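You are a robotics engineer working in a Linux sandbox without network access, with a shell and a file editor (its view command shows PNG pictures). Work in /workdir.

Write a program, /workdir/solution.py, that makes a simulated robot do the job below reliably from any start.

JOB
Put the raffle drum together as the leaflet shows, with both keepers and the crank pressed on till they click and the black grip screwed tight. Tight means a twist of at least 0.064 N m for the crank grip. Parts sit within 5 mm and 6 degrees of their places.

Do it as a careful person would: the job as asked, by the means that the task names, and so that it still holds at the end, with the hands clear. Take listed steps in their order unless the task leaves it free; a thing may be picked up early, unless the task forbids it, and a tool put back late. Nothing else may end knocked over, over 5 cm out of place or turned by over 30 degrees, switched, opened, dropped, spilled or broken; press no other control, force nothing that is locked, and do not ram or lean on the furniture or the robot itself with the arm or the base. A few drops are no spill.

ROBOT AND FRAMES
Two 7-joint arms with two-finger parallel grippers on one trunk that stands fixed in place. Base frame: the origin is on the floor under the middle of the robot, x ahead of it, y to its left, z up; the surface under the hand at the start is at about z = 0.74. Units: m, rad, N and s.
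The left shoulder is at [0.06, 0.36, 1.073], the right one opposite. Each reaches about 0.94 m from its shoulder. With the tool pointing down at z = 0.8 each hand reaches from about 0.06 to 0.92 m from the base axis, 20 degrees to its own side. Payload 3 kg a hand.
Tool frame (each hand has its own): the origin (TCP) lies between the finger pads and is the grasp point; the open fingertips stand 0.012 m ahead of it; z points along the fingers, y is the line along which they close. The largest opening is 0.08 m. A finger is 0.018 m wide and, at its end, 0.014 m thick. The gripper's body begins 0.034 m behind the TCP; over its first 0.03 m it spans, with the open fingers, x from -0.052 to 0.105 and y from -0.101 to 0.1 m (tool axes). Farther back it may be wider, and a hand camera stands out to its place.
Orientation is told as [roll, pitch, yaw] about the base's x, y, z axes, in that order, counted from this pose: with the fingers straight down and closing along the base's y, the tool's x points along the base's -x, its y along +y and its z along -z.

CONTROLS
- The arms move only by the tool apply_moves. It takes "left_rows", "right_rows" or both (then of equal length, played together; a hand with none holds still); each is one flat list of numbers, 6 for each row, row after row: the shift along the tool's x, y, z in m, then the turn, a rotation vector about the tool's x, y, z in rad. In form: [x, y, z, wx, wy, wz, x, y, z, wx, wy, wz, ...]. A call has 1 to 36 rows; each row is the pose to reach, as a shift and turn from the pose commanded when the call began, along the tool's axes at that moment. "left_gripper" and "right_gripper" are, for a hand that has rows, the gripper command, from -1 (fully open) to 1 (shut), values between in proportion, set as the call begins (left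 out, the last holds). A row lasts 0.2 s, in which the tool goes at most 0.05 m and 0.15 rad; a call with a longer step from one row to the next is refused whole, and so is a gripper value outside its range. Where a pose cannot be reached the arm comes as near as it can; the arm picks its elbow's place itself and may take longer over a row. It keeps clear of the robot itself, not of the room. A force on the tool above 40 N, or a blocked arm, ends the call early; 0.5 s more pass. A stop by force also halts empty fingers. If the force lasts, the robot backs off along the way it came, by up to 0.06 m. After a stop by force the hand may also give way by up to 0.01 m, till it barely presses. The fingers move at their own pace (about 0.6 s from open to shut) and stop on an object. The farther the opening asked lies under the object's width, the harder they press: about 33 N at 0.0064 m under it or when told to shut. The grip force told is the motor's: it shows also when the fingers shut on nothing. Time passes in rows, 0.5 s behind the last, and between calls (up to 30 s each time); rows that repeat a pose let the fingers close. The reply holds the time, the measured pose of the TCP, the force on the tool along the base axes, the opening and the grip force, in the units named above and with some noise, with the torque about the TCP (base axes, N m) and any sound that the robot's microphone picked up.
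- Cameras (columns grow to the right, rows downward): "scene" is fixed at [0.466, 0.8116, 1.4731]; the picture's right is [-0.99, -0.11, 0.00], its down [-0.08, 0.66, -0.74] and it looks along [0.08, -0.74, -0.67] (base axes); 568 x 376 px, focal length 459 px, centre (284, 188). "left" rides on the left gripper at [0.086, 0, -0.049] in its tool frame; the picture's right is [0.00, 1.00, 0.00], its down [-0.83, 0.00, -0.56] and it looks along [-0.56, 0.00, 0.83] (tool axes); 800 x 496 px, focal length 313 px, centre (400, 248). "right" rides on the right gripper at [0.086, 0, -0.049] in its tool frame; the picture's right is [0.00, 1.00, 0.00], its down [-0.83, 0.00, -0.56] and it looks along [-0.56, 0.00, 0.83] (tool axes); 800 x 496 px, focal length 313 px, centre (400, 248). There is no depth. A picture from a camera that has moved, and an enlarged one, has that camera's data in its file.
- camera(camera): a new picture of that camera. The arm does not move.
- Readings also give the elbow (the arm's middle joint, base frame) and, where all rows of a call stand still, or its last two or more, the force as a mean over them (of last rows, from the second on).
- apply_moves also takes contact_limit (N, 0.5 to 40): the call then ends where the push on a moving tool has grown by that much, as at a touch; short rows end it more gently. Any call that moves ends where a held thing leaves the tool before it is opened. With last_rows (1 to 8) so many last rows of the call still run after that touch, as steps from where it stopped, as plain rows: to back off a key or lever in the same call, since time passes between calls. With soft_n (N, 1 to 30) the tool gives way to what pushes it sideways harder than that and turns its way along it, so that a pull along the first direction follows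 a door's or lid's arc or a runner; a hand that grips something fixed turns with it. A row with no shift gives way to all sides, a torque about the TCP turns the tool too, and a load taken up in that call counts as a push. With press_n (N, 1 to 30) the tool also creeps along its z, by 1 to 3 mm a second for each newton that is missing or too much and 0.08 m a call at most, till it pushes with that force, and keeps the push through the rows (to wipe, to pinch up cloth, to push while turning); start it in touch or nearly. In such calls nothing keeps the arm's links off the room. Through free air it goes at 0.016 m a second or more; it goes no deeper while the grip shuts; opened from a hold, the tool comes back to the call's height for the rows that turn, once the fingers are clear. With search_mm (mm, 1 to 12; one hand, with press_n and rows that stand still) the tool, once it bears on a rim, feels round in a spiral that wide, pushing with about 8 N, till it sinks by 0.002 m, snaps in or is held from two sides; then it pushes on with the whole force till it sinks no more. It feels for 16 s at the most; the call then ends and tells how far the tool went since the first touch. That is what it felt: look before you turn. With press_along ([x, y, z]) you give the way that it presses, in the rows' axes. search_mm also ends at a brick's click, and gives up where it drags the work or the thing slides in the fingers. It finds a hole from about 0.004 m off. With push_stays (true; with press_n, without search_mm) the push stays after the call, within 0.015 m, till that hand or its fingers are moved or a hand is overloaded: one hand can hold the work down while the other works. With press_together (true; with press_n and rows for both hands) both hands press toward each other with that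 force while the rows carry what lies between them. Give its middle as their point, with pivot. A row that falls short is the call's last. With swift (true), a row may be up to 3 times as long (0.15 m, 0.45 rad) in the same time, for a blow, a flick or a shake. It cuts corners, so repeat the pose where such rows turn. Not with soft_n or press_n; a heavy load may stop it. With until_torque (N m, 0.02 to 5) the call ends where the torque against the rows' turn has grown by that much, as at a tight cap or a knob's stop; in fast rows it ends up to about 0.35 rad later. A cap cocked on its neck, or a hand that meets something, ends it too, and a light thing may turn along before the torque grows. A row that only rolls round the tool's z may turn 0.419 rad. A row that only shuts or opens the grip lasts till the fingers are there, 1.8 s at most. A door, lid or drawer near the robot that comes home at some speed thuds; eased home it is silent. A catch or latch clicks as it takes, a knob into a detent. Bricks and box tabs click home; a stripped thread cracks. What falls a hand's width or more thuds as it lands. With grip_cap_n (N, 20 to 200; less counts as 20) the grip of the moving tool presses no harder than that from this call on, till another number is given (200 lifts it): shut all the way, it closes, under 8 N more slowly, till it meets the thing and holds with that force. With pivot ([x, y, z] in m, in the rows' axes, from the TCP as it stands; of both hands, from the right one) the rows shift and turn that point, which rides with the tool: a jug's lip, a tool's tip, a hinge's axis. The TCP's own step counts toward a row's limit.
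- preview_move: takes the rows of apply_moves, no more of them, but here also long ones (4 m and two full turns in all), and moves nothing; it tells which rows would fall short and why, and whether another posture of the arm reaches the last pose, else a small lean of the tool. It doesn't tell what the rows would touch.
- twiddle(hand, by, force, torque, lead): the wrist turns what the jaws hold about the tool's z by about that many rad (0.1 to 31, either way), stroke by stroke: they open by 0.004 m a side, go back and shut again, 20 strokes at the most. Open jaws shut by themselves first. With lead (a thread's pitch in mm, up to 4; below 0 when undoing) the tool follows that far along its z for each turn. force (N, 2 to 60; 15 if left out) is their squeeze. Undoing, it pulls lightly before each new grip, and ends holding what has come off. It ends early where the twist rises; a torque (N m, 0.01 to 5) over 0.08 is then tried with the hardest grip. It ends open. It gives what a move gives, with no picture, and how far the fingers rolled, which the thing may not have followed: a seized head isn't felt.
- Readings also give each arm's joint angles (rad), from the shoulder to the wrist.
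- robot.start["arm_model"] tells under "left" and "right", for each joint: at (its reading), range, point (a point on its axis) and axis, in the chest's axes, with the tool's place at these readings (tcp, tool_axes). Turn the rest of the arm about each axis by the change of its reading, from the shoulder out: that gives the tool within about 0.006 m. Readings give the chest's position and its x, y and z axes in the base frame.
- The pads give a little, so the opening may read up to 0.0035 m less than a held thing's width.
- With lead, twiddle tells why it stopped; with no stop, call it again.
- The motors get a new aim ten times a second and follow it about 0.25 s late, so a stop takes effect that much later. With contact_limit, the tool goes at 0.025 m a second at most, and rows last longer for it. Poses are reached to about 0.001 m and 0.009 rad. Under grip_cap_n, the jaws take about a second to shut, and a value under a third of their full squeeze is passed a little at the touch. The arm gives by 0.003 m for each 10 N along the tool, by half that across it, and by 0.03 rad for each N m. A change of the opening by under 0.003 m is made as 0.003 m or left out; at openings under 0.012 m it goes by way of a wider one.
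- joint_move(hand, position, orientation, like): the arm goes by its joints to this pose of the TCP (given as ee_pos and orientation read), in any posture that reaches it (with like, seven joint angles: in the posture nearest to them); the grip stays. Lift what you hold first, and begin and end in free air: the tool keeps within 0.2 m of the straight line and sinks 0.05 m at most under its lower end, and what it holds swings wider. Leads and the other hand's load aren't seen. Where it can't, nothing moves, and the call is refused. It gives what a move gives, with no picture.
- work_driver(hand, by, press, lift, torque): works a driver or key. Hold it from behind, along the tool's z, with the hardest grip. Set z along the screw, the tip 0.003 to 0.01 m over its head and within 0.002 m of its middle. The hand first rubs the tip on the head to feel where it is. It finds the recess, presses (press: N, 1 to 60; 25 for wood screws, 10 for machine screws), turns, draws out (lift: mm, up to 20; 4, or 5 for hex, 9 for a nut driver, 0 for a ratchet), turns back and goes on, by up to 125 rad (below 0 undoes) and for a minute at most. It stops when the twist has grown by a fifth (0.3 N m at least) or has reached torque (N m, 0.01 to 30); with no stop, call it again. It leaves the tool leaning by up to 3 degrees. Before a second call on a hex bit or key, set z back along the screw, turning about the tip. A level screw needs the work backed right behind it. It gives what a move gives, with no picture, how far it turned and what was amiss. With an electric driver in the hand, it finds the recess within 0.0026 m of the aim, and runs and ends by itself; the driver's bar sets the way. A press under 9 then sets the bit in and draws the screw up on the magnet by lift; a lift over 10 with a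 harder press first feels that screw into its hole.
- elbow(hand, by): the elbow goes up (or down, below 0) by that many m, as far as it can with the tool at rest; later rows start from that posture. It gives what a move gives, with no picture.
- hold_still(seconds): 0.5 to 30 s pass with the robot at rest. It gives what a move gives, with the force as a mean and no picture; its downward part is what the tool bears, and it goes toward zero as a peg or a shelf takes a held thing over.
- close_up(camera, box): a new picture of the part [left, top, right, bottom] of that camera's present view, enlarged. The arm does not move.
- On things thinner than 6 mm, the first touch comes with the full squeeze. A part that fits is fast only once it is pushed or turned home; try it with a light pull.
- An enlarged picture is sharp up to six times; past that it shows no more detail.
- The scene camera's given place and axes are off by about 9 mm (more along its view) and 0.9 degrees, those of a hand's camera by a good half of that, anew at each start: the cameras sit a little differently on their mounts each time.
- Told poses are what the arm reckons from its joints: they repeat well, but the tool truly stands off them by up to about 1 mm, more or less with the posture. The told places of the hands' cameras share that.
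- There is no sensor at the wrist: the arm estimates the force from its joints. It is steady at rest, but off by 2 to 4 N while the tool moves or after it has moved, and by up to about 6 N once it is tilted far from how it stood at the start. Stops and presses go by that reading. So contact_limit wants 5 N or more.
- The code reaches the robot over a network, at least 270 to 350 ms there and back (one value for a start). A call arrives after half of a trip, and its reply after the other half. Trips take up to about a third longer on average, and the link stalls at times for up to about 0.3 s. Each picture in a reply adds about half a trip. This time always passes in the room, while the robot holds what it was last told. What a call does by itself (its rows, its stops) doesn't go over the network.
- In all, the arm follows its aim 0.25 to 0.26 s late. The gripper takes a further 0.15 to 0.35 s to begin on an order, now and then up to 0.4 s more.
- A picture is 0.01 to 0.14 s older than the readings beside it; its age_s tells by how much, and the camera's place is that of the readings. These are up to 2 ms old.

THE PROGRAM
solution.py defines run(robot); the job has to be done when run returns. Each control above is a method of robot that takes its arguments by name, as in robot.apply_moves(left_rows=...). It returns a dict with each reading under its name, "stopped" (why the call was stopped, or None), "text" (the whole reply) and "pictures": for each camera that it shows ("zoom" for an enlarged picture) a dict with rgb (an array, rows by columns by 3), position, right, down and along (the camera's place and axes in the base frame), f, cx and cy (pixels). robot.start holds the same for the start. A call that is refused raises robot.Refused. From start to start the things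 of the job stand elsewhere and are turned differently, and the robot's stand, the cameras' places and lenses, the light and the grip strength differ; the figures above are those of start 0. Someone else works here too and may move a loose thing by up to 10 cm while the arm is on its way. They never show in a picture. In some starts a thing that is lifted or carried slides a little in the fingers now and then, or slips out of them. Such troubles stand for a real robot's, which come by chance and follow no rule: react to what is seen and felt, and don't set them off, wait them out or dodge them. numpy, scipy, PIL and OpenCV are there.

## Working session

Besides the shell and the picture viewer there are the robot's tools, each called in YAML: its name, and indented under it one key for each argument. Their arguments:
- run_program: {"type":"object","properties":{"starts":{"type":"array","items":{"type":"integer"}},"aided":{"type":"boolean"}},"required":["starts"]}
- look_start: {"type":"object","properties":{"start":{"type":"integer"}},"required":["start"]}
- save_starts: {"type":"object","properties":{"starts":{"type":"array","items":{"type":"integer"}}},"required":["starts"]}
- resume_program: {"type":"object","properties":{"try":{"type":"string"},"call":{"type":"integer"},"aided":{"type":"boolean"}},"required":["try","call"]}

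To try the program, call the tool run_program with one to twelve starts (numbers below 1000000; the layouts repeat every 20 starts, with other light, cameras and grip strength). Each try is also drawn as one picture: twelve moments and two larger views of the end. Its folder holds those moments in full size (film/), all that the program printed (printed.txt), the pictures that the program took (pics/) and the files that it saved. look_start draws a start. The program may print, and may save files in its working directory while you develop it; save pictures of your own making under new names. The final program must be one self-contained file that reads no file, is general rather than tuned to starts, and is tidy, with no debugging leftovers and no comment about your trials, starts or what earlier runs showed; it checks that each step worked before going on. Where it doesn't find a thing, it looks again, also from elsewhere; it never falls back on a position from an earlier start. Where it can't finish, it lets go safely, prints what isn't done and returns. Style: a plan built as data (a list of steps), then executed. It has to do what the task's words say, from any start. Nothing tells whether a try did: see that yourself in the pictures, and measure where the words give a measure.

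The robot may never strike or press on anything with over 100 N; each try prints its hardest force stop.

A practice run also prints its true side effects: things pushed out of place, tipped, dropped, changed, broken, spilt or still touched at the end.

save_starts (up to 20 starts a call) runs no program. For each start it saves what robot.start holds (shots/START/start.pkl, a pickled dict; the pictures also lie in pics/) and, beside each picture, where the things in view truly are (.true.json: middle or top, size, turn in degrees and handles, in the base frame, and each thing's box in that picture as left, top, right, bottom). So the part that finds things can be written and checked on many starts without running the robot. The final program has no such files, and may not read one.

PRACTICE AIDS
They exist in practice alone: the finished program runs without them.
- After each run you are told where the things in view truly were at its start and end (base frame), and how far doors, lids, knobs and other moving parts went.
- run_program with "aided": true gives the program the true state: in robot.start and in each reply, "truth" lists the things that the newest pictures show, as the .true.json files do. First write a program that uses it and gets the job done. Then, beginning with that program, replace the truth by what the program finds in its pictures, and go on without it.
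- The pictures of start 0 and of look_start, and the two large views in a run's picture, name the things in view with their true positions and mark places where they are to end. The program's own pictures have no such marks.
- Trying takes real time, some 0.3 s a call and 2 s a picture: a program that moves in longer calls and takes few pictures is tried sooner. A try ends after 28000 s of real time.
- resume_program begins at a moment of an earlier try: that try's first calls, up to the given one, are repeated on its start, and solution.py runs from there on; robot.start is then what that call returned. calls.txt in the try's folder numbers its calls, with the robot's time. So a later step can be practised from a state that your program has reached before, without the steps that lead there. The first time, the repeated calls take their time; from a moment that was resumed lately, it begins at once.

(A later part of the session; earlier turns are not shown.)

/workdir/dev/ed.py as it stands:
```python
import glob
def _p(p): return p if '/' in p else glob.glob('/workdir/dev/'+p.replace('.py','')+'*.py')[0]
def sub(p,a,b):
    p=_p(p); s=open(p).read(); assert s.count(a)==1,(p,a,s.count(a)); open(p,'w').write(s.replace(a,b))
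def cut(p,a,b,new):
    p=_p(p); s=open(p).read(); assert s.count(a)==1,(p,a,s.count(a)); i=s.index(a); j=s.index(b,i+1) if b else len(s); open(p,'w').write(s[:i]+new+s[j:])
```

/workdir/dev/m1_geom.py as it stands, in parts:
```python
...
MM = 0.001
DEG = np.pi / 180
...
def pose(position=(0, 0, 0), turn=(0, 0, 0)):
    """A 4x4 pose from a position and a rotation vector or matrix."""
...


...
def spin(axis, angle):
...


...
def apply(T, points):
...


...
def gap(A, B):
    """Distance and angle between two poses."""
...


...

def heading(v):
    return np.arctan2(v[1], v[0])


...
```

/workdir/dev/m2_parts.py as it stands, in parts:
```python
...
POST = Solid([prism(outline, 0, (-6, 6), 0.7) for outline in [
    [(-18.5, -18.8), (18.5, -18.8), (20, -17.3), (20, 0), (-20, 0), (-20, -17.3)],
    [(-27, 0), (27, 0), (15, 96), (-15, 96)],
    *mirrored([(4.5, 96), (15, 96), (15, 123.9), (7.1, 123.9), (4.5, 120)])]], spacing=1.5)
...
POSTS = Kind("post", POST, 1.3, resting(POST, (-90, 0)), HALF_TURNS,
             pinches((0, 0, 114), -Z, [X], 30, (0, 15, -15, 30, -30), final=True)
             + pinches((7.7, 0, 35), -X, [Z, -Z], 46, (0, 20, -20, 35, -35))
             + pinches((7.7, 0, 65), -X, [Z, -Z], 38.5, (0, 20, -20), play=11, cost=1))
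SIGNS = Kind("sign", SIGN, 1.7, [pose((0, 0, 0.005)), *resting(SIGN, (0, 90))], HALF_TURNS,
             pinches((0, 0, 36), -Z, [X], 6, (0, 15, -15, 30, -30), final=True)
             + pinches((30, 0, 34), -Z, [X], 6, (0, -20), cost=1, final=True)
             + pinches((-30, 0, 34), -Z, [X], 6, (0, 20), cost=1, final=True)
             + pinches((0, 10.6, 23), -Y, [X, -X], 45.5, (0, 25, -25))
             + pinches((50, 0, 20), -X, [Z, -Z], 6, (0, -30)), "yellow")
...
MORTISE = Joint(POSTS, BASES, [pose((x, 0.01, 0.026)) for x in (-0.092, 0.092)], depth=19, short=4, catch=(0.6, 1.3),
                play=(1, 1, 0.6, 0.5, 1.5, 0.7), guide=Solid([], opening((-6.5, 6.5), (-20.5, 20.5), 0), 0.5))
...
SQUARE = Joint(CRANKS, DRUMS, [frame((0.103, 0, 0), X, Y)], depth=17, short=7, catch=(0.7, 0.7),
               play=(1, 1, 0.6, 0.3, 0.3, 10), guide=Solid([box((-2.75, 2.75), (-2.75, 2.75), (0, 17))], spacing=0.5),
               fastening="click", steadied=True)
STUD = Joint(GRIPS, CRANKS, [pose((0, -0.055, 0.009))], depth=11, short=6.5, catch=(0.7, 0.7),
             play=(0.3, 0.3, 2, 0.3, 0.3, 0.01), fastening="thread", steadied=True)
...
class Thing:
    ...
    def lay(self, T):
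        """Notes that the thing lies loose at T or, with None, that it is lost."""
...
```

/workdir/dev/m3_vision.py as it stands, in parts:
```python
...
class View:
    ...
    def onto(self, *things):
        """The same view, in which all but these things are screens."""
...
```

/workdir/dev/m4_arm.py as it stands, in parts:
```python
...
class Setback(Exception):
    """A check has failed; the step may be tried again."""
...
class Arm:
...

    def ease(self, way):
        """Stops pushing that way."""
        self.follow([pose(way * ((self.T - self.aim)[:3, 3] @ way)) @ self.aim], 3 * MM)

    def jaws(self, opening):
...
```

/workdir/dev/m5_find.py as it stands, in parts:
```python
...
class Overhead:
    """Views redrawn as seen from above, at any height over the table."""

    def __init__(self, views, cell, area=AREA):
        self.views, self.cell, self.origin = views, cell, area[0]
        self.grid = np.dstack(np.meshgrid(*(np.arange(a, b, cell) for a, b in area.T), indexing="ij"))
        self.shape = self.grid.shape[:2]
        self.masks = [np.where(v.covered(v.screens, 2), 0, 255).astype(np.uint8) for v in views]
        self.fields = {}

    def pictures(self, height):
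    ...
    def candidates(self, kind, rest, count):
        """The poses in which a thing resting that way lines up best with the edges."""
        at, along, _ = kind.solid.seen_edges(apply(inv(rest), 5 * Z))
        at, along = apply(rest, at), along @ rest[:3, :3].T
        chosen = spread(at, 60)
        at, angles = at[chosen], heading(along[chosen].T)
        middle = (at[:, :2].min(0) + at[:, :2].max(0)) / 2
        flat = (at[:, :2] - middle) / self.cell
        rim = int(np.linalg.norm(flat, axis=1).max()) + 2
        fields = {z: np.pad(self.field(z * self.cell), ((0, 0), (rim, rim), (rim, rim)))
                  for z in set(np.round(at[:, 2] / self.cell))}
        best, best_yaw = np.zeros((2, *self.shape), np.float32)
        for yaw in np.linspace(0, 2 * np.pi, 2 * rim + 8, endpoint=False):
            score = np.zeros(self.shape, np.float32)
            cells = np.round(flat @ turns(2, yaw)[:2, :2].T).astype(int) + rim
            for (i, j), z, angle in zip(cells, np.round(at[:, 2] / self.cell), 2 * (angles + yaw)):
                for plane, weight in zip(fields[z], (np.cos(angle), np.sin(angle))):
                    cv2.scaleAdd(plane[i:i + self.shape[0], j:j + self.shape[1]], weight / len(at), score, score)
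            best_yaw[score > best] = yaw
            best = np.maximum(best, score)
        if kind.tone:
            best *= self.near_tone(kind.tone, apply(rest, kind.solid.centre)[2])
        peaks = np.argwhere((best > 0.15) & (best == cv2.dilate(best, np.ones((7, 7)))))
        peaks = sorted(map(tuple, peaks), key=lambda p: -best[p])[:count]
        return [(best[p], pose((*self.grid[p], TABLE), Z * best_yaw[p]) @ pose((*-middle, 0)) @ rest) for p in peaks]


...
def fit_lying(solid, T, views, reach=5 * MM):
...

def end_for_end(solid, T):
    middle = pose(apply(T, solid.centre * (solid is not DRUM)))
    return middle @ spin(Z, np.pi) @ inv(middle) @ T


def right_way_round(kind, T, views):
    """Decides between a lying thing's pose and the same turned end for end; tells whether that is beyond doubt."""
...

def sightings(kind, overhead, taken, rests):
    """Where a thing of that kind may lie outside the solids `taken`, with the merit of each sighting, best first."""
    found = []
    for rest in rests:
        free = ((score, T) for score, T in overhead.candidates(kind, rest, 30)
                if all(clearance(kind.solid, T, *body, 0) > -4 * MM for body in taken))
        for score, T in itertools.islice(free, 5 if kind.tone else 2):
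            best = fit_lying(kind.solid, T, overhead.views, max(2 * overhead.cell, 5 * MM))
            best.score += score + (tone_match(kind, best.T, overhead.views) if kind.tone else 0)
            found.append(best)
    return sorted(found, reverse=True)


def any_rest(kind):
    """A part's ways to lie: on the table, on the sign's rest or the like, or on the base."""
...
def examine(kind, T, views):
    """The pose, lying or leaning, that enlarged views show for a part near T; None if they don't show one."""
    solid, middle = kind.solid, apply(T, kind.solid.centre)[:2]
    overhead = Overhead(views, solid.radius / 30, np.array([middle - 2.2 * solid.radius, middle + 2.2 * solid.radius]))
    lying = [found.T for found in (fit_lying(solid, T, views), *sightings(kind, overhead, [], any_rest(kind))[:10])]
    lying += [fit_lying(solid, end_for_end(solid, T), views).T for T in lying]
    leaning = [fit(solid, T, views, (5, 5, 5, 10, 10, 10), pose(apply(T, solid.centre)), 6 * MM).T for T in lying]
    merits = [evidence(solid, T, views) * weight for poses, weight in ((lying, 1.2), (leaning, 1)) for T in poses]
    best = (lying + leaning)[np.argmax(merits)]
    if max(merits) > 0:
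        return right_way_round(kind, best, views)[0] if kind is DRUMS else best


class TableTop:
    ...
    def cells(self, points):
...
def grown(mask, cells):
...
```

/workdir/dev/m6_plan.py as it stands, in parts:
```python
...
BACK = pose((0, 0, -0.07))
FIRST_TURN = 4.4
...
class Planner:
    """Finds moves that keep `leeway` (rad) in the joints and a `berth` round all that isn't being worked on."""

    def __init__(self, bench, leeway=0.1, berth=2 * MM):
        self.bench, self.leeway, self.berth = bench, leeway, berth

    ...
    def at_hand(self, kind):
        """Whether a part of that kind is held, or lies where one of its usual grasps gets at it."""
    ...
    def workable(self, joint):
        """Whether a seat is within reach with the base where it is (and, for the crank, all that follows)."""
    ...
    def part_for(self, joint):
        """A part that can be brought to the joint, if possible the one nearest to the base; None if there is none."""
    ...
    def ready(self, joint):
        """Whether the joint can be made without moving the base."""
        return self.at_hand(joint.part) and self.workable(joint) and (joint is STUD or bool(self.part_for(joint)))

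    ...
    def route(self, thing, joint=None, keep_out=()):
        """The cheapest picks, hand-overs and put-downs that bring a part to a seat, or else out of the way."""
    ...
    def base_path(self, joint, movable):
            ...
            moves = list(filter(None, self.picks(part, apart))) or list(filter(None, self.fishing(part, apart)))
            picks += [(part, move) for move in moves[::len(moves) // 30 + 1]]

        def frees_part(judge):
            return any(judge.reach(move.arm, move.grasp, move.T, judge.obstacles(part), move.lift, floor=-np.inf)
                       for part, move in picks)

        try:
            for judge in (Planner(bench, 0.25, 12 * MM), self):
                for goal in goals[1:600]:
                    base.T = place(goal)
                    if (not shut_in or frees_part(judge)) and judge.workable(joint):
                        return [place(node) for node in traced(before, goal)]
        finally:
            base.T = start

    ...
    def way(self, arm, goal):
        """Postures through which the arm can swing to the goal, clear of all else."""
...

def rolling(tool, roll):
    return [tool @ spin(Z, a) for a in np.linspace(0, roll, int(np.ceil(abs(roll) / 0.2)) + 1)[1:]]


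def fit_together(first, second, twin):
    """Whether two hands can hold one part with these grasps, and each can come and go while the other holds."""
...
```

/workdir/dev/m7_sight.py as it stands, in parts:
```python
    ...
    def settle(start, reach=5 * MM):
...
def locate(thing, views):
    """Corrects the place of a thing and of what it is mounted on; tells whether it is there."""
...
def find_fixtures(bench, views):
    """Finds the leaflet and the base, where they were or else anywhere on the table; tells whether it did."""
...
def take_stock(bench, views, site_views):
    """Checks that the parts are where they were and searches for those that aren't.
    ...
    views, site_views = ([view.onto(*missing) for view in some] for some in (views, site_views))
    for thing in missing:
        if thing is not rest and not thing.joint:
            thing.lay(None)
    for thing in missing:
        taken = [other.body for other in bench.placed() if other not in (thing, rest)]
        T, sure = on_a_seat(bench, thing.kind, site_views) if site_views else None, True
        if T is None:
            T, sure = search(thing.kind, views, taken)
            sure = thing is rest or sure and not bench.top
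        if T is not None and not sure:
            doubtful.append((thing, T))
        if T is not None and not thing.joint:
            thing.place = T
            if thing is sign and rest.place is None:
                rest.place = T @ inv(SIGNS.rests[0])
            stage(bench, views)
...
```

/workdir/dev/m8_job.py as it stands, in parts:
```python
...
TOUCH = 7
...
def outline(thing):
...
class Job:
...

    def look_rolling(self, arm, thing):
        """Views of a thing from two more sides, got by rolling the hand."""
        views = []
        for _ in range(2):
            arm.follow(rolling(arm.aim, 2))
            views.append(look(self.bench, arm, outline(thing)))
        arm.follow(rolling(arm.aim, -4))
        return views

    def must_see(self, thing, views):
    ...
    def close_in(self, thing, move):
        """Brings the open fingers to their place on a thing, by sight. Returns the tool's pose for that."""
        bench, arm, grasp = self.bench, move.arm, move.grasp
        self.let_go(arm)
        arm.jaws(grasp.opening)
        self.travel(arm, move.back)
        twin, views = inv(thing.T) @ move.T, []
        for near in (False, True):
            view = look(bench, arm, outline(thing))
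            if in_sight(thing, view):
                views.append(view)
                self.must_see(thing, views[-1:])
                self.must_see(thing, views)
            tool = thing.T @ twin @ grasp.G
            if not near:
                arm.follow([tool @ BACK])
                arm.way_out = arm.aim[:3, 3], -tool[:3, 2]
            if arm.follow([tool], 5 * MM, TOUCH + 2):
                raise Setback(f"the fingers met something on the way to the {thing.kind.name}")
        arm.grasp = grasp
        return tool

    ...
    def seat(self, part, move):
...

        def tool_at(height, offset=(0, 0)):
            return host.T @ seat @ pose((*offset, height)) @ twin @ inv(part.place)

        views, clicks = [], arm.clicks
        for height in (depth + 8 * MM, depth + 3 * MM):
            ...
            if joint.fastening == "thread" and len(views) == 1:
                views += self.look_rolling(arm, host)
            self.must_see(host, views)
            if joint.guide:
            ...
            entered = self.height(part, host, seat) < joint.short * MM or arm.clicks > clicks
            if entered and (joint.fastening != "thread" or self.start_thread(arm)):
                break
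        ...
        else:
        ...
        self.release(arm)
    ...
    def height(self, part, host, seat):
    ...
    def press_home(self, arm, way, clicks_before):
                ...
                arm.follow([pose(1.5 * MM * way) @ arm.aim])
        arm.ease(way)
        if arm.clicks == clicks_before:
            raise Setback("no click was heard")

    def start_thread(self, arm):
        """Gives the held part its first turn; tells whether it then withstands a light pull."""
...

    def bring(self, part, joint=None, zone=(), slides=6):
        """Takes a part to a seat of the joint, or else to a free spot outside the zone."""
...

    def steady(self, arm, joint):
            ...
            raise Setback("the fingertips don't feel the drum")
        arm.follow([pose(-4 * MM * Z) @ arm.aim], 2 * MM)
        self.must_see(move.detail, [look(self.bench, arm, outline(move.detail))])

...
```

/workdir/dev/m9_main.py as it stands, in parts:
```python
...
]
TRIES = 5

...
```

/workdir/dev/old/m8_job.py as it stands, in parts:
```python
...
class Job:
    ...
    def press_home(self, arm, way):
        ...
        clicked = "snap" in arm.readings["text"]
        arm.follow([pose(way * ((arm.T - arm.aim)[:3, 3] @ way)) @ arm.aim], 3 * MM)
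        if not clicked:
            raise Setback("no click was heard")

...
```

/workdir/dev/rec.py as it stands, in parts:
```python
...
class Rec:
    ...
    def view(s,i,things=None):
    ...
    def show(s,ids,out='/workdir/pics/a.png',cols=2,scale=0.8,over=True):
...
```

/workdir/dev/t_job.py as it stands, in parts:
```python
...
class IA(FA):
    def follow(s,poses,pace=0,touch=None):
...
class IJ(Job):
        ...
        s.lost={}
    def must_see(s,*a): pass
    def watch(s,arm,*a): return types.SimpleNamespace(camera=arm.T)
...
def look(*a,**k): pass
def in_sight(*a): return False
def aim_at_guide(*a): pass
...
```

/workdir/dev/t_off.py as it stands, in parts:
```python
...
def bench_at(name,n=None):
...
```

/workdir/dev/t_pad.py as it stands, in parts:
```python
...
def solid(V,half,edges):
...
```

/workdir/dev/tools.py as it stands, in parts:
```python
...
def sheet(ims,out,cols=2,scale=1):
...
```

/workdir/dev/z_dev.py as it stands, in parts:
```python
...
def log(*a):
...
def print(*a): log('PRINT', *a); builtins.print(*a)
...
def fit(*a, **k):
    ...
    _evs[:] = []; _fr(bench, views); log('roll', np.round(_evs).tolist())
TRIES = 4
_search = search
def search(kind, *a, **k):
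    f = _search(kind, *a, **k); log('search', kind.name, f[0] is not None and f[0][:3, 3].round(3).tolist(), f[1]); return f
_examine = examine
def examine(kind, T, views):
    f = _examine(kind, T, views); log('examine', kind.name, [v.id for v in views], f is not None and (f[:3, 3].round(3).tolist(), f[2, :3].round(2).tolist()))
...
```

View /workdir/pics/a.png

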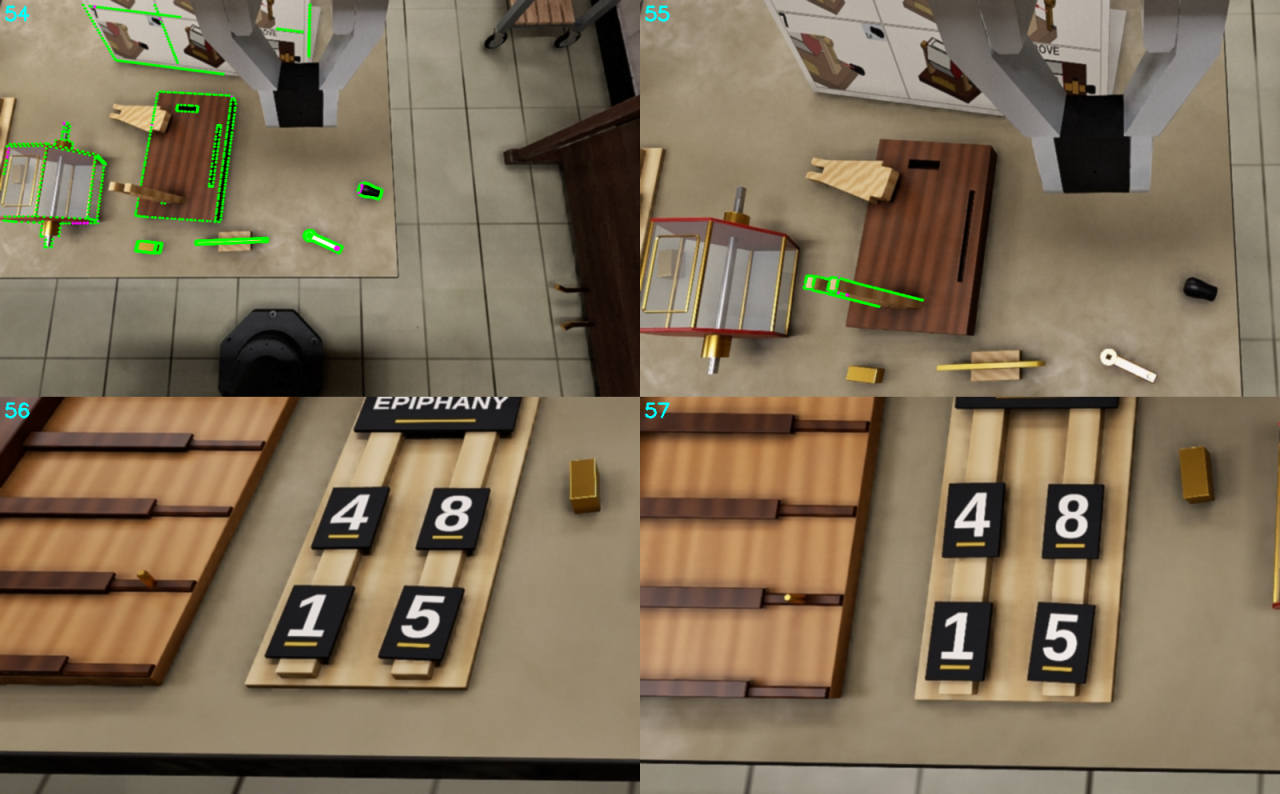

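```bash
cd /workdir; cat > dev/bf.sh <<'E'
#!/bin/bash
# bf.sh run pattern n : n log lines before the first match
grep -v "MOUNT\| line \[[^]]*\] F [^w]*w[0-9.]* *$" /workdir/runs/$1/log.txt | grep -m1 -B$3 "$2" | sed 's/  */ /g; s/-0\.0/0/g; s/\b0\.0\b/0/g; s/stopped in row.*changed.*/STOP/; s/Setback while trying to//' | cut -c1-${W:-130}
E
chmod +x dev/bf.sh; dev/bf.sh 029_start105 "no way to turn" 9; echo; dev/bf.sh 029_start109 "held amiss" 12; echo; dev/bf.sh 029_start114 "get at the grip" 12; echo; awk '/SEAT sign/{n++} n==1' runs/029_start116/log.txt | grep "load\|sight base" | head -4 | sed 's/  */ /g'| cut -c1-140;  awk '/SEAT sign/{n++} n==1' runs/029_start116/log.txt | grep height | awk '{printf "%s ",$3}'; awk '/SEAT sign/{n++} n==2' runs/029_start116/log.txt | grep "load\|sight base\|height" | head -8 | sed 's/  */ /g'| cut -c1-140
```

```text
 717.8 . l touch [0 0.4 -2.0 | 0.1 -0.2 0.1] F [8.8, 1.7, -0.5] w18.7 
 717.8 height -1.0
 717.8 PRESS_HOME left [-0.5 -0.86 -0. ] 1
 725.9 . l line [-0.4 0.1 -9.5 | 0.3 -0.3 0] F [15.6, 12.9, 0] w18.7 ['heard: snap'] 
 728.9 . l jaws [0.8 0 0.3 | 0.1 -0.3 0] F [7.0, -1.2, 0.3] w33.7 
 730.9 sight base [86] 0.78/0.19 [-0.5 -0.5 -0.2 | 0 0 0.1] 
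 730.9 sight drum [86] 0.81/0.17 [-0.4 -0.1 1.1 | 1.8 -0.1 0] seat[0 0.1 -0.1 | -7.0 0 0]
 730.9 sight crank [86] 0.70/0.88 [0.3 -1.2 -0.7 | 0.1 0 0.1] seat[0.3 -1.2 -0.7 | 0.1 0 0.1]
 730.9 TURN_CRANK 3.141592653589793 0.20943951023931956
 730.9 PRINT  start the grip on the crank's stud: found no way to turn the crank.

 770.1 . l jaws [0.4 0 -0.3 | -0.1 -0.2 0] F [1.1, -1.3, 1.2] w19.1 
 772.1 HAND_OVER grip right g[0] c0.8 at[0.46, 0, 0.94]
 776.9 load grip 83 0.58 0.82 [1.8 -0.1 -1.9 | -0.3 24.4 2.1] vs grasp [1.6 -0.1 -1.4 | -0.3 24.4 2.1] SLID23
 776.9 BRING grip grip () 5
 776.9 HAND_OVER grip right g[0] c0.9 at[0.46, 0, 0.94]
 781.0 load grip 84 0.65 0.74 [0.2 0.1 -0.1 | 0 0.4 -0.9] vs grasp [0.2 0.1 -0.1 | 0 0.4 -0.9] SLID3
 782.5 TAKE grip right g[0] c0.9 at[0.46, 0, 0.94]
 783.7 . r jaws [0.1 0 -0.3 | 0 0 0.1] F [0.7, 0.6, -0.4] w39.8 
 788.2 sight grip [85] 0.27/0.86 [0.4 0.1 -0.3 | 0.1 0.3 0] 
 788.2 SET_DOWN left
 807.3 . l touch [0.2 -0.2 -3.3 | 0.1 0.2 0.1] F [2.6, 0, 0.8] w19.1 STOP
 808.7 . l jaws [0 0 0 | 0 0 0] F [2.7, 0, 0.5] w37.8 
 810.7 PRINT  start the grip on the crank's stud: the grip was held amiss and has been put down.

 711.0 . l touch [0.3 -0.2 0.3 | -0.1 0 -0.1] F [-2.1, 1.6, 5.0] w23.4 
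 714.9 . l touch [0.3 0 -5.6 | 0.1 0.1 -0.1] F [-4.5, 2.9, 4.6] w23.4 STOP
 714.9 height 2.6
 733.3 . l touch [-0.2 0.7 4.6 | -0.1 -0.1 0.3] F [-3.9, 1.1, 8.1] w23.4 STOP
 734.5 . l jaws [1.0 -0.7 0.1 | 0 0 0] F [-3.3, 0.9, 5.2] w40.3 
 736.5 . l line [0.5 -1.0 11.2 | 0 0.1 0] F [-2.3, 1.9, 3.8] w40.3 ['left hand out of reach, approached as far as the arm can: row
 736.5 sight base [79] 0.00/0.00 [0 0 0 | 0 0 0] 
 736.5 sight drum [79] 1.00/0.07 [0.4 -0.7 -0.3 | 1.8 0 -0.1] seat[0.9 1.1 0.7 | -166.5 0 0]
 736.5 sight crank [79] 1.00/0.11 [-1.2 -0.2 -0.3 | -0.3 -0.3 1.4] seat[-0.7 0 0.1 | 0 0 0.9]
 736.5 sight grip [79] 0.92/1.00 [0.9 -0.5 4.0 | 0 0.5 0] seat[0.9 -0.5 4.0 | 0 0.5 0]
 736.5 TIGHTEN
 736.5 TURN_CRANK 3.141592653589793 0.5235987755982988
 736.5 PRINT  screw the grip tight: found no way to get at the grip.

 214.5 load sign 22 0.95 0.96 [0.7 -0.0 -1.1 | 0.1 0.6 0.1] vs grasp [0.8 -0.0 -0.5 | 0.1 0.6 0.1] SLID3
 214.5 sight base [22] 0.97/0.31 [-0.1 0.9 0.2 | 0.0 -0.0 0.0] 
 218.8 load sign 23 0.89 0.89 [-0.1 -0.0 0.0 | -0.0 0.0 0.0] vs grasp [0.7 -0.0 -0.5 | 0.0 0.6 0.1] 
 218.8 sight base [22, 23] 0.92/0.32 [-0.1 -0.2 0.3 | 0.0 -0.0 0.1] 
58.9 16.6 9.4 8.8 9.3 9.6 8.7 8.6 9.8 11.0 8.9 10.0 10.2 9.4 10.6 10.4 9.8 10.7 10.5 10.6 10.5 10.6 10.4 10.1 10.1 10.5 10.6 10.4 10.0 10.5 10.8  359.8 load sign 28 0.90 0.95 [0.2 0.0 -0.3 | 0.0 1.2 -0.0] vs grasp [0.8 0.0 -0.8 | 0.1 1.8 0.0] SLID3
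 359.8 sight base [28] 0.97/0.31 [0.5 1.7 -0.1 | -0.0 -0.0 -0.2] 
 359.8 height 59.8
 364.1 load sign 29 0.97 0.97 [-0.0 -0.0 0.0 | -0.0 0.0 0.0] vs grasp [0.8 -0.0 -0.8 | 0.0 1.8 0.1] 
 364.1 sight base [28, 29] 0.96/0.31 [-0.3 0.1 0.0 | 0.0 -0.0 0.1] 
 364.1 height 17.4
 369.8 height 9.0
 374.2 height 2.8
```

```bash
cd /workdir; for d in runs/029_*; do echo -n "${d#runs/029_start}: "; awk '/ SEAT /{if(p)printf "%s:%d(%s) ",p,n-2,h; p=substr($3,1,1); n=0} / height /{n++; h=$3} END{printf "%s:%d(%s)\n",p,n-2,h}' $d/log.txt; done; grep -h "fingers rolled" runs/029_*/log.txt | grep -o "rolled: [0-9.]*" | tr '\n' ' '
```

```text
100: p:1(0.6) p:1(0.2) s:1(-0.1) d:1(0.3) k:1(0.6) k:1(1.3) c:1(-0.7) g:1(1.9)
105: p:1(1.0) p:2(0.4) s:1(3.4) d:1(0.8) k:2(0.8) k:2(0.6) c:1(-1.0) g:3(3.0)
106: p:2(0.9) p:-2(0.9) p:-2(0.9)
107: p:-2() p:1(-0.2) p:1(0.6) s:3(2.1) d:-2(2.1) d:1(0.6) k:1(1.1) k:1(1.2) c:1(0.7) g:11(4.1)
108: p:1(-0.0) p:1(-0.1) s:2(1.3) d:-2(1.3) d:1(1.1) k:1(1.0) k:1(1.7) c:-1(65.3) c:1(0.6) g:1(2.5)
109: p:1(0.3) p:9(-0.4) s:1(1.1) d:1(0.6) k:2(0.2) k:1(1.0) c:1(-0.2) g:4(0.7)
113: p:1(-0.3) p:2(1.2) s:-2(1.2) s:2(1.9) d:7(1.6)
114: p:1(0.4) p:1(-0.2) s:1(0.1) d:1(0.6) k:1(1.4) k:1(1.2) c:1(0.6) g:1(2.6)
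116: p:1(0.7) p:1(0.6) s:29(10.8) s:2(2.8) d:-2(2.8) d:1(0.4) k:2(1.1) k:1(0.8) c:1(-0.3) g:3(3.1)
117: p:1(-0.1) p:1(0.4) s:1(0.5) d:1(0.5) k:1(1.6) k:1(1.1) c:1(-0.4) g:2(5.0)
118: p:1(-0.9) p:1(0.6) s:1(0.5) d:1(-0.1) k:1(1.5) k:1(1.1) c:-2(1.1) c:1(-0.2) g:-2(-0.2)
119: p:1(0.0) p:1(0.2) s:1(0.3) d:-2(0.3) d:1(0.4) k:1(1.2) k:1(1.4) c:-2(1.4) c:1(-0.9) g:1(1.5)
rolled: 14.224 rolled: 0.035 rolled: 17.139 rolled: 0.035 rolled: 14.382 rolled: 0.035 rolled: 14.329 rolled: 0.14 rolled: 14.469 rolled: 0.035 rolled: 13.648 rolled: 0.035 rolled: 14.661 rolled: 0.035 rolled: 14.207 rolled: 0.035 rolled: 14.486 rolled: 0.035 
```

```bash
cd /workdir; for s in 107 109 105 116; do awk '/SEAT grip/{f=1} /TIGHTEN/{f=0} f' runs/029_start$s/log.txt | grep "load grip\|sight crank\|sight grip" | sed 's/  */ /g; s/-0\.0/0/g; s/\b0\.0\b/0/g' | cut -c1-130;  awk '/SEAT grip/{f=1} /TIGHTEN/{f=0} f' runs/029_start$s/log.txt | grep height | awk '{printf "%s ",$3}'; echo; done
```

```text
 749.3 load grip 81 0.76 0.85 [-1.1 0 0.9 | 0.3 -0.2 0] vs grasp [-1.6 0 0.6 | 0.3 -0.2 0] SLID3
 779.0 sight crank [81, 82, 83] 0.77/1.00 [0.3 -0.2 0.4 | -0.1 -0.2 0] seat[-0.1 0 0.7 | -0.1 0.2 -0.9]
 783.7 load grip 84 0.88 0.88 [0.1 0 0 | 0 0 0] vs grasp [-1.6 0 0.6 | 0.3 -0.2 -0.1] 
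 783.7 sight crank [81, 82, 83, 84] 0.74/1.00 [0 0 0 | 0.1 -0.1 0] seat[-0.1 0 0.6 | 0 0.1 -0.9]
1205.7 sight crank [85] 1.00/0.13 [-1.1 -0.1 -0.7 | 0 -0.1 -3.0] seat[-1.2 0 -0.1 | 0 0 -3.9]
1205.7 sight grip [85] 0.93/1.00 [1.1 -0.3 5.1 | -0.3 0.4 0] seat[1.1 -0.3 5.1 | -0.3 0.4 0]
60.8 19.3 1.6 -1.1 -2.1 -1.8 -1.5 -0.4 -2.2 -2.6 3.1 -2.6 4.1 
 960.7 load grip 107 0.95 0.95 [-0.3 -0.1 0 | 0.1 0 0.1] vs grasp [-0.3 -0.1 0.5 | 0.1 0 0.1] 
 990.3 sight crank [107, 108, 109] 0.67/1.00 [0.9 1.7 -1.0 | 0.1 -0.2 0.3] seat[0.7 1.8 -0.8 | 0.2 -0.2 0.1]
 997.5 load grip 110 0.96 0.96 [0 0.1 0 | 0 0 0.1] vs grasp [-0.2 0 0.5 | 0 0 0.2] 
 997.5 sight crank [107, 108, 109, 110] 0.72/1.00 [-0.1 0.1 -0.2 | 0.4 0.1 -0.3] seat[0.6 2.0 -1.0 | 0.5 -0.1 -0.2]
1110.3 sight crank [111] 0.79/0.60 [-0.5 -1.8 1.4 | -0.5 0.2 2.1] seat[0 0.2 0.4 | 0 0 1.9]
1110.3 sight grip [111] 0.93/1.00 [-0.6 0.3 1.0 | -0.3 -0.5 0] seat[-0.6 0.3 1.0 | -0.3 -0.5 0]
60.0 20.1 10.9 -2.1 5.6 0.7 
 894.7 load grip 105 0.75 0.81 [1.2 0.1 0.5 | 0 0.1 0.3] vs grasp [1.4 0.1 0.4 | 0 0.1 0.3] SLID3
 924.4 sight crank [105, 106, 107] 0.80/1.00 [-0.4 0.6 0.9 | 0.5 0.5 -0.1] seat[-0.1 -0.2 0.6 | 0.3 0.5 -0.4]
 929.2 load grip 108 0.77 0.77 [0 0 0 | 0 0 0.2] vs grasp [1.4 0.1 0.4 | 0 0.1 0.5] 
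 929.2 sight crank [105, 106, 107, 108] 0.78/1.00 [0 0 -0.1 | 0 -0.1 0] seat[-0.1 -0.2 0.5 | 0.3 0.5 -0.4]
1002.1 sight crank [109] 0.96/0.12 [-0.4 0.2 -0.7 | -0.3 -0.4 -3.3] seat[-0.5 0 -0.1 | 0 0 -3.6]
1002.1 sight grip [109] 0.82/1.00 [-2.5 0.8 1.3 | -0.5 -1.0 0] seat[-2.5 0.8 1.3 | -0.5 -1.0 0]
61.2 19.2 10.5 4.3 3.0 
 847.0 load grip 82 0.75 0.82 [-0.3 -0.1 0.5 | -0.2 -0.5 -0.8] vs grasp [0.1 -0.1 0.6 | -0.2 -0.5 -0.8] SLID3
 876.7 sight crank [82, 83, 84] 0.67/1.00 [0.3 2.0 -1.0 | 0 -0.6 0.1] seat[0.5 1.9 -0.3 | 0 0.1 -0.4]
 884.0 load grip 85 0.78 0.78 [0 0 0 | -0.1 0 0] vs grasp [0.1 0 0.6 | -0.3 -0.5 -0.7] 
 884.0 sight crank [82, 83, 84, 85] 0.63/1.00 [0 0.1 -0.1 | 0.5 -0.1 -0.3] seat[0.5 2.0 -0.3 | 0.5 -0.1 -0.7]
 997.7 sight crank [86] 0.91/0.54 [-0.9 -2.1 1.5 | -0.4 0.2 1.9] seat[-0.4 -0.1 1.2 | 0.1 0.1 1.2]
 997.7 sight grip [86] 0.96/1.00 [-0.6 0 2.2 | -0.1 -0.1 0] seat[-0.6 0 2.2 | -0.1 -0.1 0]
61.4 20.4 2.8 -3.1 3.1 
```

```bash
cd /workdir; awk '$1+0>=735 && $1+0<=935' runs/029_start107/log.txt | grep -v "sight\|load" | sed 's/  */ /g; s/-0\.0/0/g; s/\b0\.0\b/0/g; s/stopped in row \([0-9]*\).*changed.*/STOP\1/; s/ |[^]]*\]/]/' | cut -c1-90 | head -50
```

```text
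 738.4 . r line [0.3 -0.2 -0.2] F [1.6, -1.4, -3.9] w29.6 
 742.2 . r touch [-0.4 -0.1 0.2] F [0.9, -2.3, -0.1] w29.6 
 744.7 . r touch [-0.3 0.3 0.3] F [2.0, -4.2, -1.0] w29.6 
 748.1 . r touch [-0.1 0.5 -7.9] F [2.0, -2.9, 0.4] w29.6 STOP13
 749.3 . r line [-0.6 0.1 -3.7] F [0.7, -3.8, 7.7] w29.6 
 757.5 . l line [0 0.5 -0.6] F [-0.8, -0.1, 0.9] w23.6 
 764.9 . l line [-0.1 -0.5 0.4] F [-1.4, -2.1, 0.2] w23.6 
 773.4 . l line [-0.2 0.1 0.3] F [-2.2, -1.2, 0.1] w23.6 
 779.0 . l line [-0.3 -0.2 -0.2] F [-1.8, -2.4, 0.9] w23.6 
 779.0 height 60.8
 781.1 . l line [-0.4 -0.1 0.5] F [-1.6, -2.1, -0.1] w23.6 
 783.7 . l touch [-0.6 0.2 -0.1] F [-2.1, -0.1, -0.5] w23.6 
 783.7 height 19.3
 786.8 . l line [-0.7 0 -0.1] F [-2.0, -0.1, -0.5] w23.6 
 788.0 . l touch [-0.7 0.4 -0.1] F [-1.8, -0.2, 0.5] w23.6 
 789.1 . l line [-0.5 0.5 -0.4] F [-2.2, -0.4, 1.2] w23.6 
 792.6 . l touch [-0.5 -0.4 -4.6] F [-0.8, -0.8, -1.0] w23.6 STOP12
 792.6 height 1.6
 800.6 . l line [0.2 0.5 -0.4] F [-0.4, -0.2, -1.7] w23.6 
 807.5 . l line [0 -0.6 -0.3] F [-1.0, -0.4, -2.6] w23.6 
 808.6 . l line [-0.6 -0.2 0] F [-1.0, -0.5, -3.0] w23.6 
 811.4 . l touch [0.1 -0.2 1.8] F [-2.6, -3.7, -2.2] w23.6 
 819.5 . l line [-0.1 -0.2 0.5] F [-2.0, -3.9, -0.8] w23.6 
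 826.3 . l line [0.4 0.5 0.6] F [-0.8, -3.0, 1.0] w23.6 
 827.5 . l line [-0.5 0.3 0] F [-0.9, -2.1, -0.3] w23.6 
 828.5 . l line [-0.2 0.3 0.4] F [-0.4, -2.6, -0.5] w23.6 
 831.8 . l touch [-0.1 -0.3 -1.9] F [1.2, -1.0, -2.7] w23.6 STOP12
 831.8 height -1.1
 839.9 . l line [0.5 -0.2 -1.3] F [-0.2, -2.2, -2.3] w23.6 
 846.7 . l line [-0.3 -0.4 -1.0] F [0.9, -1.9, -1.6] w23.6 
 847.8 . l line [-0.1 -0.2 -1.2] F [0.2, -1.6, -1.6] w23.6 
 850.8 . l touch [-0.6 0 0] F [-1.2, -3.7, -2.3] w23.6 
 858.9 . l line [0.1 -0.1 -0.2] F [0.1, -1.8, -1.0] w23.6 
 865.7 . l line [0.2 0.2 -0.5] F [0, -2.9, 0.3] w23.6 
 866.7 . l line [-0.3 0.5 2.3] F [-0.5, -7.0, -2.6] w23.6 
 867.7 . l line [-0.6 0.7 1.9] F [-2.4, -6.4, -1.7] w23.6 
 871.0 . l touch [-0.1 0.3 -0.9] F [1.2, 0.5, -0.9] w23.6 
 871.0 height -2.1
 879.0 . l line [0.8 -0.1 -1.4] F [-0.7, -0.8, -0.7] w23.6 
 885.9 . l line [-0.5 -0.3 -1.5] F [-0.5, 0.5, -1.5] w23.6 
 886.9 . l line [-1.0 -0.1 -0.4] F [-0.9, -1.3, -2.0] w23.6 
 889.9 . l touch [-0.2 -0.4 -0.3] F [-1.4, -4.3, -2.3] w23.6 
 898.0 . l line [0.1 0 -0.8] F [-0.5, -2.0, -1.8] w23.6 
 904.8 . l line [0 0.1 -0.7] F [-0.7, -1.4, -3.2] w23.6 
 905.8 . l line [0.2 0.3 2.3] F [-2.8, -7.6, -2.1] w23.6 
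 906.9 . l line [-0.5 -0.1 2.0] F [-1.9, -6.1, -5.6] w23.6 
 910.1 . l touch [0.1 0.4 -1.2] F [-0.8, 0.5, -3.1] w23.6 
 910.1 height -1.8
 918.1 . l line [0.2 -0.4 -1.4] F [-1.5, -0.2, -1.4] w23.6 
 925.0 . l line [-0.7 -0.6 -1.4] F [-1.8, 0.9, -2.5] w23.6 
```

```bash
cd /workdir; export OMP_NUM_THREADS=1; python3 dev/rec.py 029_start109 107 108 109 110
```

```text
(no output)
```

View /workdir/pics/a.png

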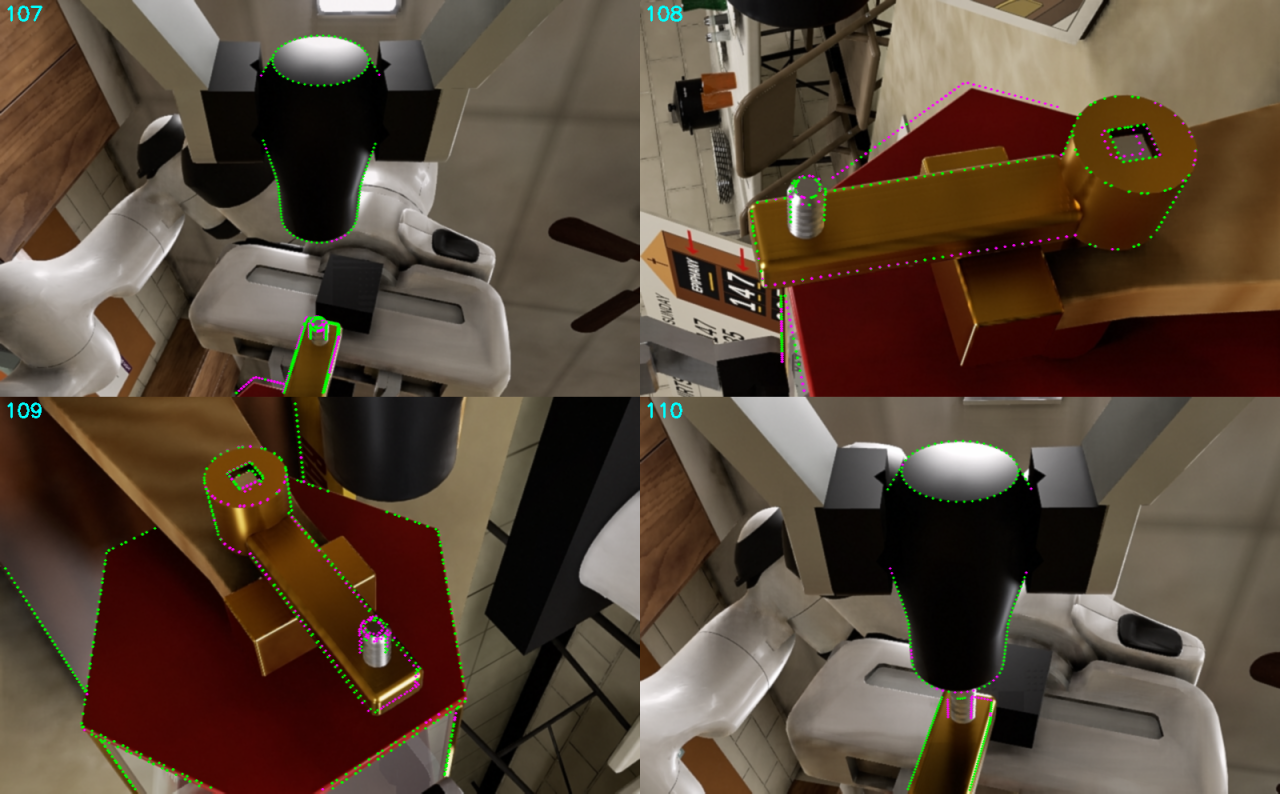

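```bash
cd /workdir; export OMP_NUM_THREADS=1 OPENBLAS_NUM_THREADS=1; cat > /tmp/e.py <<'E'
exec(open('dev/ed.py').read())
cut('m8','    def look_rolling(','    def must_see(','''    def look_rolling(self, arm, thing):
        """Views of a thing from three sides, taken while the hand rolls by the first turn of a thread."""
        views = [look(self.bench, arm, outline(thing))]
        for _ in range(2):
            arm.roll(FIRST_TURN / 2)
            views.append(look(self.bench, arm, outline(thing)))
        return views

''')
sub('m8','''                views += self.look_rolling(arm, host)
''','''                views = self.look_rolling(arm, host)
                arm.roll(-FIRST_TURN)
''')
sub('m8','self.start_thread(arm))','self.start_thread(arm, host, seat))')
cut('m8','    def start_thread(','    def bring(','''    def start_thread(self, arm, host, seat):
        """Gives the held part its first turn; takes that back if the part then proves not to be on the thread."""
        self.grip_is_tight = False
        arm.follow([arm.aim @ pose(2 * MM * Z)])
        locate(host, self.look_rolling(arm, host))
        started = self.height(arm.load, host, seat) < STUD.short * MM
        if not started:
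            arm.roll(-FIRST_TURN)
        return started

''')
sub('m4','''    def ease(self, way):
        """Stops pushing that way."""
        self.follow([pose(way * ((self.T - self.aim)[:3, 3] @ way)) @ self.aim], 3 * MM)
''','''    def roll(self, angle):
        self.follow(rolling(self.aim, angle))
''')
sub('m8','        arm.ease(way)\n','        arm.follow([pose(way * ((arm.T - arm.aim)[:3, 3] @ way)) @ arm.aim], 3 * MM)\n')
sub('m6','''def rolling(tool, roll):
    return [tool @ spin(Z, a) for a in np.linspace(0, roll, int(np.ceil(abs(roll) / 0.2)) + 1)[1:]]


''','')
sub('m1','def heading(v):','''def rolling(tool, roll):
    return [tool @ spin(Z, a) for a in np.linspace(0, roll, int(np.ceil(abs(roll) / 0.2)) + 1)[1:]]


def heading(v):''')
sub('m8','arm.follow([pose(-4 * MM * Z) @ arm.aim], 2 * MM)','arm.follow([pose(-6 * MM * Z) @ arm.aim], 2 * MM)')
sub('m8','''                self.must_see(thing, views[-1:])
                self.must_see(thing, views)
            tool = thing.T @ twin @ grasp.G
            if not near:
                arm.follow([tool @ BACK])
                arm.way_out = arm.aim[:3, 3], -tool[:3, 2]
            if arm.follow([tool], 5 * MM, TOUCH + 2):
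                raise Setback(f"the fingers met something on the way to the {thing.kind.name}")
''','''                for count in range(len(views)):
                    self.must_see(thing, views[-count - 1:])
            tool = thing.T @ twin @ grasp.G
            if not near:
                arm.follow([tool @ BACK])
                arm.way_out = arm.aim[:3, 3], -tool[:3, 2]
            if arm.follow([tool @ pose(-d * MM * Z) for d in ([0] if near else [6, 4, 3, 2, 1, 0])], 5 * MM, TOUCH + 2):
                if gap(arm.T, tool)[0] > 4.5 * MM:
                    raise Setback(f"the fingers met something on the way to the {thing.kind.name}")
                arm.follow([arm.aim @ pose(-1 * MM * Z)])
''')
# search
sub('m5','''def sightings(kind, overhead, taken, rests):''','''def sightings(kind, overhead, taken, rests, settle=fit_lying):''')
sub('m5','best = fit_lying(kind.solid, T, overhead.views, max(','best = settle(kind.solid, T, overhead.views, max(')
sub('m5','''def end_for_end(''','''def fit_leaning(solid, T, views, reach=6 * MM):
    return fit(solid, T, views, (5, 5, 5, 10, 10, 10), pose(apply(T, solid.centre)), reach)


def end_for_end(''')
sub('m5','[fit(solid, T, views, (5, 5, 5, 10, 10, 10), pose(apply(T, solid.centre)), 6 * MM).T for T in lying]','[fit_leaning(solid, start, views).T for start in (T, *lying)]')
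cut('m5','def search(','def examine(','''def any_lean(kind):
    """A long part's ways to lean on something."""
    leans = [spin(axis, angle * DEG) @ kind.rests[kind is SIGNS] for axis in (X, Y, -X, -Y) for angle in (14, 32)]
    return [pose(-apply(T, kind.solid.corners)[:, 2].min() * Z) @ T for T in leans if kind.solid.radius > 0.03]


def search(kind, views, taken, top=None):
    """The likeliest pose of a thing of that kind (or None), and whether that is beyond doubt."""
    overhead = Overhead(views, (4 if kind.solid.radius > 0.1 else 2.5) * MM)
    found = sightings(kind, overhead, taken, kind.rests[:1])
    if found and found[0].score > kind.merit:
        return right_way_round(kind, found[0].T, views)
    if not kind.grasps:
        return None, False
    if top:
        overhead.odds = np.where(grown(top.bare, 5)[tuple(top.cells(overhead.grid).transpose(2, 0, 1))], 1, 0.5)
    found = max(sightings(kind, overhead, taken, any_rest(kind))
                + sightings(kind, overhead, [], any_lean(kind), fit_leaning), default=None)
    return found.T if found and found.score > 0.6 * kind.merit else None, False


''')
sub('m5','''        self.fields = {}
''','''        self.fields, self.odds = {}, 1
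''')
sub('m5','''        if kind.tone:
            best *= self.near''','''        best *= self.odds
        if kind.tone:
            best *= self.near''')
sub('m5','"""Views redrawn as seen from above, at any height over the table."""','"""Views redrawn as seen from above, at any height over the table; `odds` favour some of its cells."""')
sub('m7','T, sure = search(thing.kind, views, taken)','T, sure = search(thing.kind, views, taken, bench.top)')
# hysteresis
sub('m6','leeway=0.1, berth=2 * MM','leeway=0.07, berth=2 * MM')
sub('m6','''        return self.at_hand(joint.part) and self.workable(joint) and (joint is STUD or bool(self.part_for(joint)))''','''        judge = Planner(self.bench, 0.16, 4 * MM) if joint is SQUARE else Planner(self.bench, 0.1)
        return self.at_hand(joint.part) and judge.workable(joint) and (joint is STUD or bool(self.part_for(joint)))''')
sub('m6','for judge in (Planner(bench, 0.25, 12 * MM), self):','for judge in (Planner(bench, 0.28, 12 * MM), Planner(bench, 0.18, 5 * MM), Planner(bench, 0.1)):')
sub('m9','TRIES = 5','TRIES = 8')
E
python3 /tmp/e.py; sed -i 's/^TRIES = 4/TRIES = 6/' dev/z_dev.py; sed -i 's/^def in_sight(\*a): return False/def in_sight(*a): return False\ndef locate(*a): return True/' dev/t_job.py; cat > /tmp/a.py <<'E'
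exec(open('/workdir/dev/t_off.py').read())
b,P,R=bench_at('029_start106',48)
views=[R.view(i,b.things) for i in (48,50,52,54)]; site=[R.view(i,b.things) for i in (49,51,53,55)]
_s=sightings
def sightings(*a):
    t0=time.time(); r=_s(*a); print([(round(f.score,2),apply(f.T,a[0].solid.centre).round(3).tolist()) for f in r[:3]],'%.1f'%(time.time()-t0)); return r
print(find_fixtures(b,views)); d=take_stock(b,views,site)
for t,T in d:
    T2=examine(t.kind,T,[v.onto(t) for v in site]); print(apply(T,t.kind.solid.centre),T[2,:3],T2 is not None and (apply(T2,t.kind.solid.centre),T2[2,:3])); t.lay(T2)
    print(P.at_hand(POSTS),[(m.action,m.arm.name,round(m.cost,1)) for m in P.route(t,MORTISE) or []])
E
python3 /tmp/a.py
```

```text
True
[(np.float32(1.21), [0.592, 0.521, 0.747]), (np.float32(1.05), [0.65, 0.518, 0.747])] 0.7
[(np.float32(1.13), [0.902, 0.583, 0.773]), (np.float32(1.08), [0.648, 0.43, 0.76]), (np.float32(1.05), [0.592, 0.545, 0.773])] 2.1
[(np.float32(1.4), [0.898, 0.577, 0.761]), (np.float32(1.39), [0.924, 0.593, 0.743]), (np.float32(1.37), [0.91, 0.593, 0.752])] 6.6
[(np.float32(0.93), [1.007, 0.552, 0.747]), (np.float32(0.89), [0.973, 0.512, 0.773]), (np.float32(0.89), [0.991, 0.532, 0.76])] 1.0
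[0.898 0.577 0.761] [ 0.802 -0.597  0.015] (array([0.897, 0.576, 0.761]), array([ 0.802, -0.597,  0.015]))
False []
```

```bash
cd /workdir; export OMP_NUM_THREADS=1 OPENBLAS_NUM_THREADS=1; cat > /tmp/a.py <<'E'
exec(open('/workdir/dev/t_off.py').read())
b,P,R=bench_at('029_start106',48)
views=[R.view(i,b.things) for i in (48,50,52,54)]
print([ (t.kind.name) for t in b.things if t.place is None], [v.f for v in views])
o=Overhead(views,2.5*MM)
for rest in any_lean(POSTS):
    c=o.candidates(POSTS,rest,30)
    print(rest[2,:3],[(i,round(float(s),2),round(fit_leaning(POST,T,views).score,2)) for i,(s,T) in enumerate(c) if np.linalg.norm(apply(T,POST.centre)[:2]-(0.785,0.135))<0.02][:2],'top',[(round(float(s),2),apply(T,POST.centre)[:2].round(2).tolist(),round(fit_leaning(POST,T,views).score,2)) for s,T in c[:2]])
ims=R.show([1,50],out=None,over=False); sheet(ims,'/workdir/pics/a.png',2,0.8)
E
python3 /tmp/a.py
```

```text
['post'] [313.4, 313.4, 313.4, 313.4]
[0.97  0.242 0.   ] [] top [(0.56, [0.91, 0.63], 0.62), (0.55, [0.91, 0.61], 0.48)]
[0.848 0.53  0.   ] [] top [(0.65, [0.9, 0.61], 0.69), (0.64, [0.9, 0.6], 0.68)]
[0.97  0.    0.242] [] top [(0.54, [0.6, 0.52], 0.52), (0.53, [0.91, 0.63], 0.61)]
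[0.848 0.    0.53 ] [] top [(0.53, [0.93, 0.62], 0.54), (0.51, [0.77, 0.54], 0.49)]
[ 0.97  -0.242  0.   ] [] top [(0.54, [0.92, 0.59], 0.85), (0.54, [0.7, 0.56], 0.51)]
[ 0.848 -0.53   0.   ] [] top [(0.64, [0.9, 0.59], 0.73), (0.64, [0.9, 0.58], 0.76)]
[ 0.97   0.    -0.242] [(10, 0.43, 0.86)] top [(0.51, [0.74, 0.46], 0.56), (0.51, [0.65, 0.51], 0.53)]
[ 0.848  0.    -0.53 ] [] top [(0.43, [0.77, 0.42], 0.53), (0.42, [0.76, 0.41], 0.51)]
```

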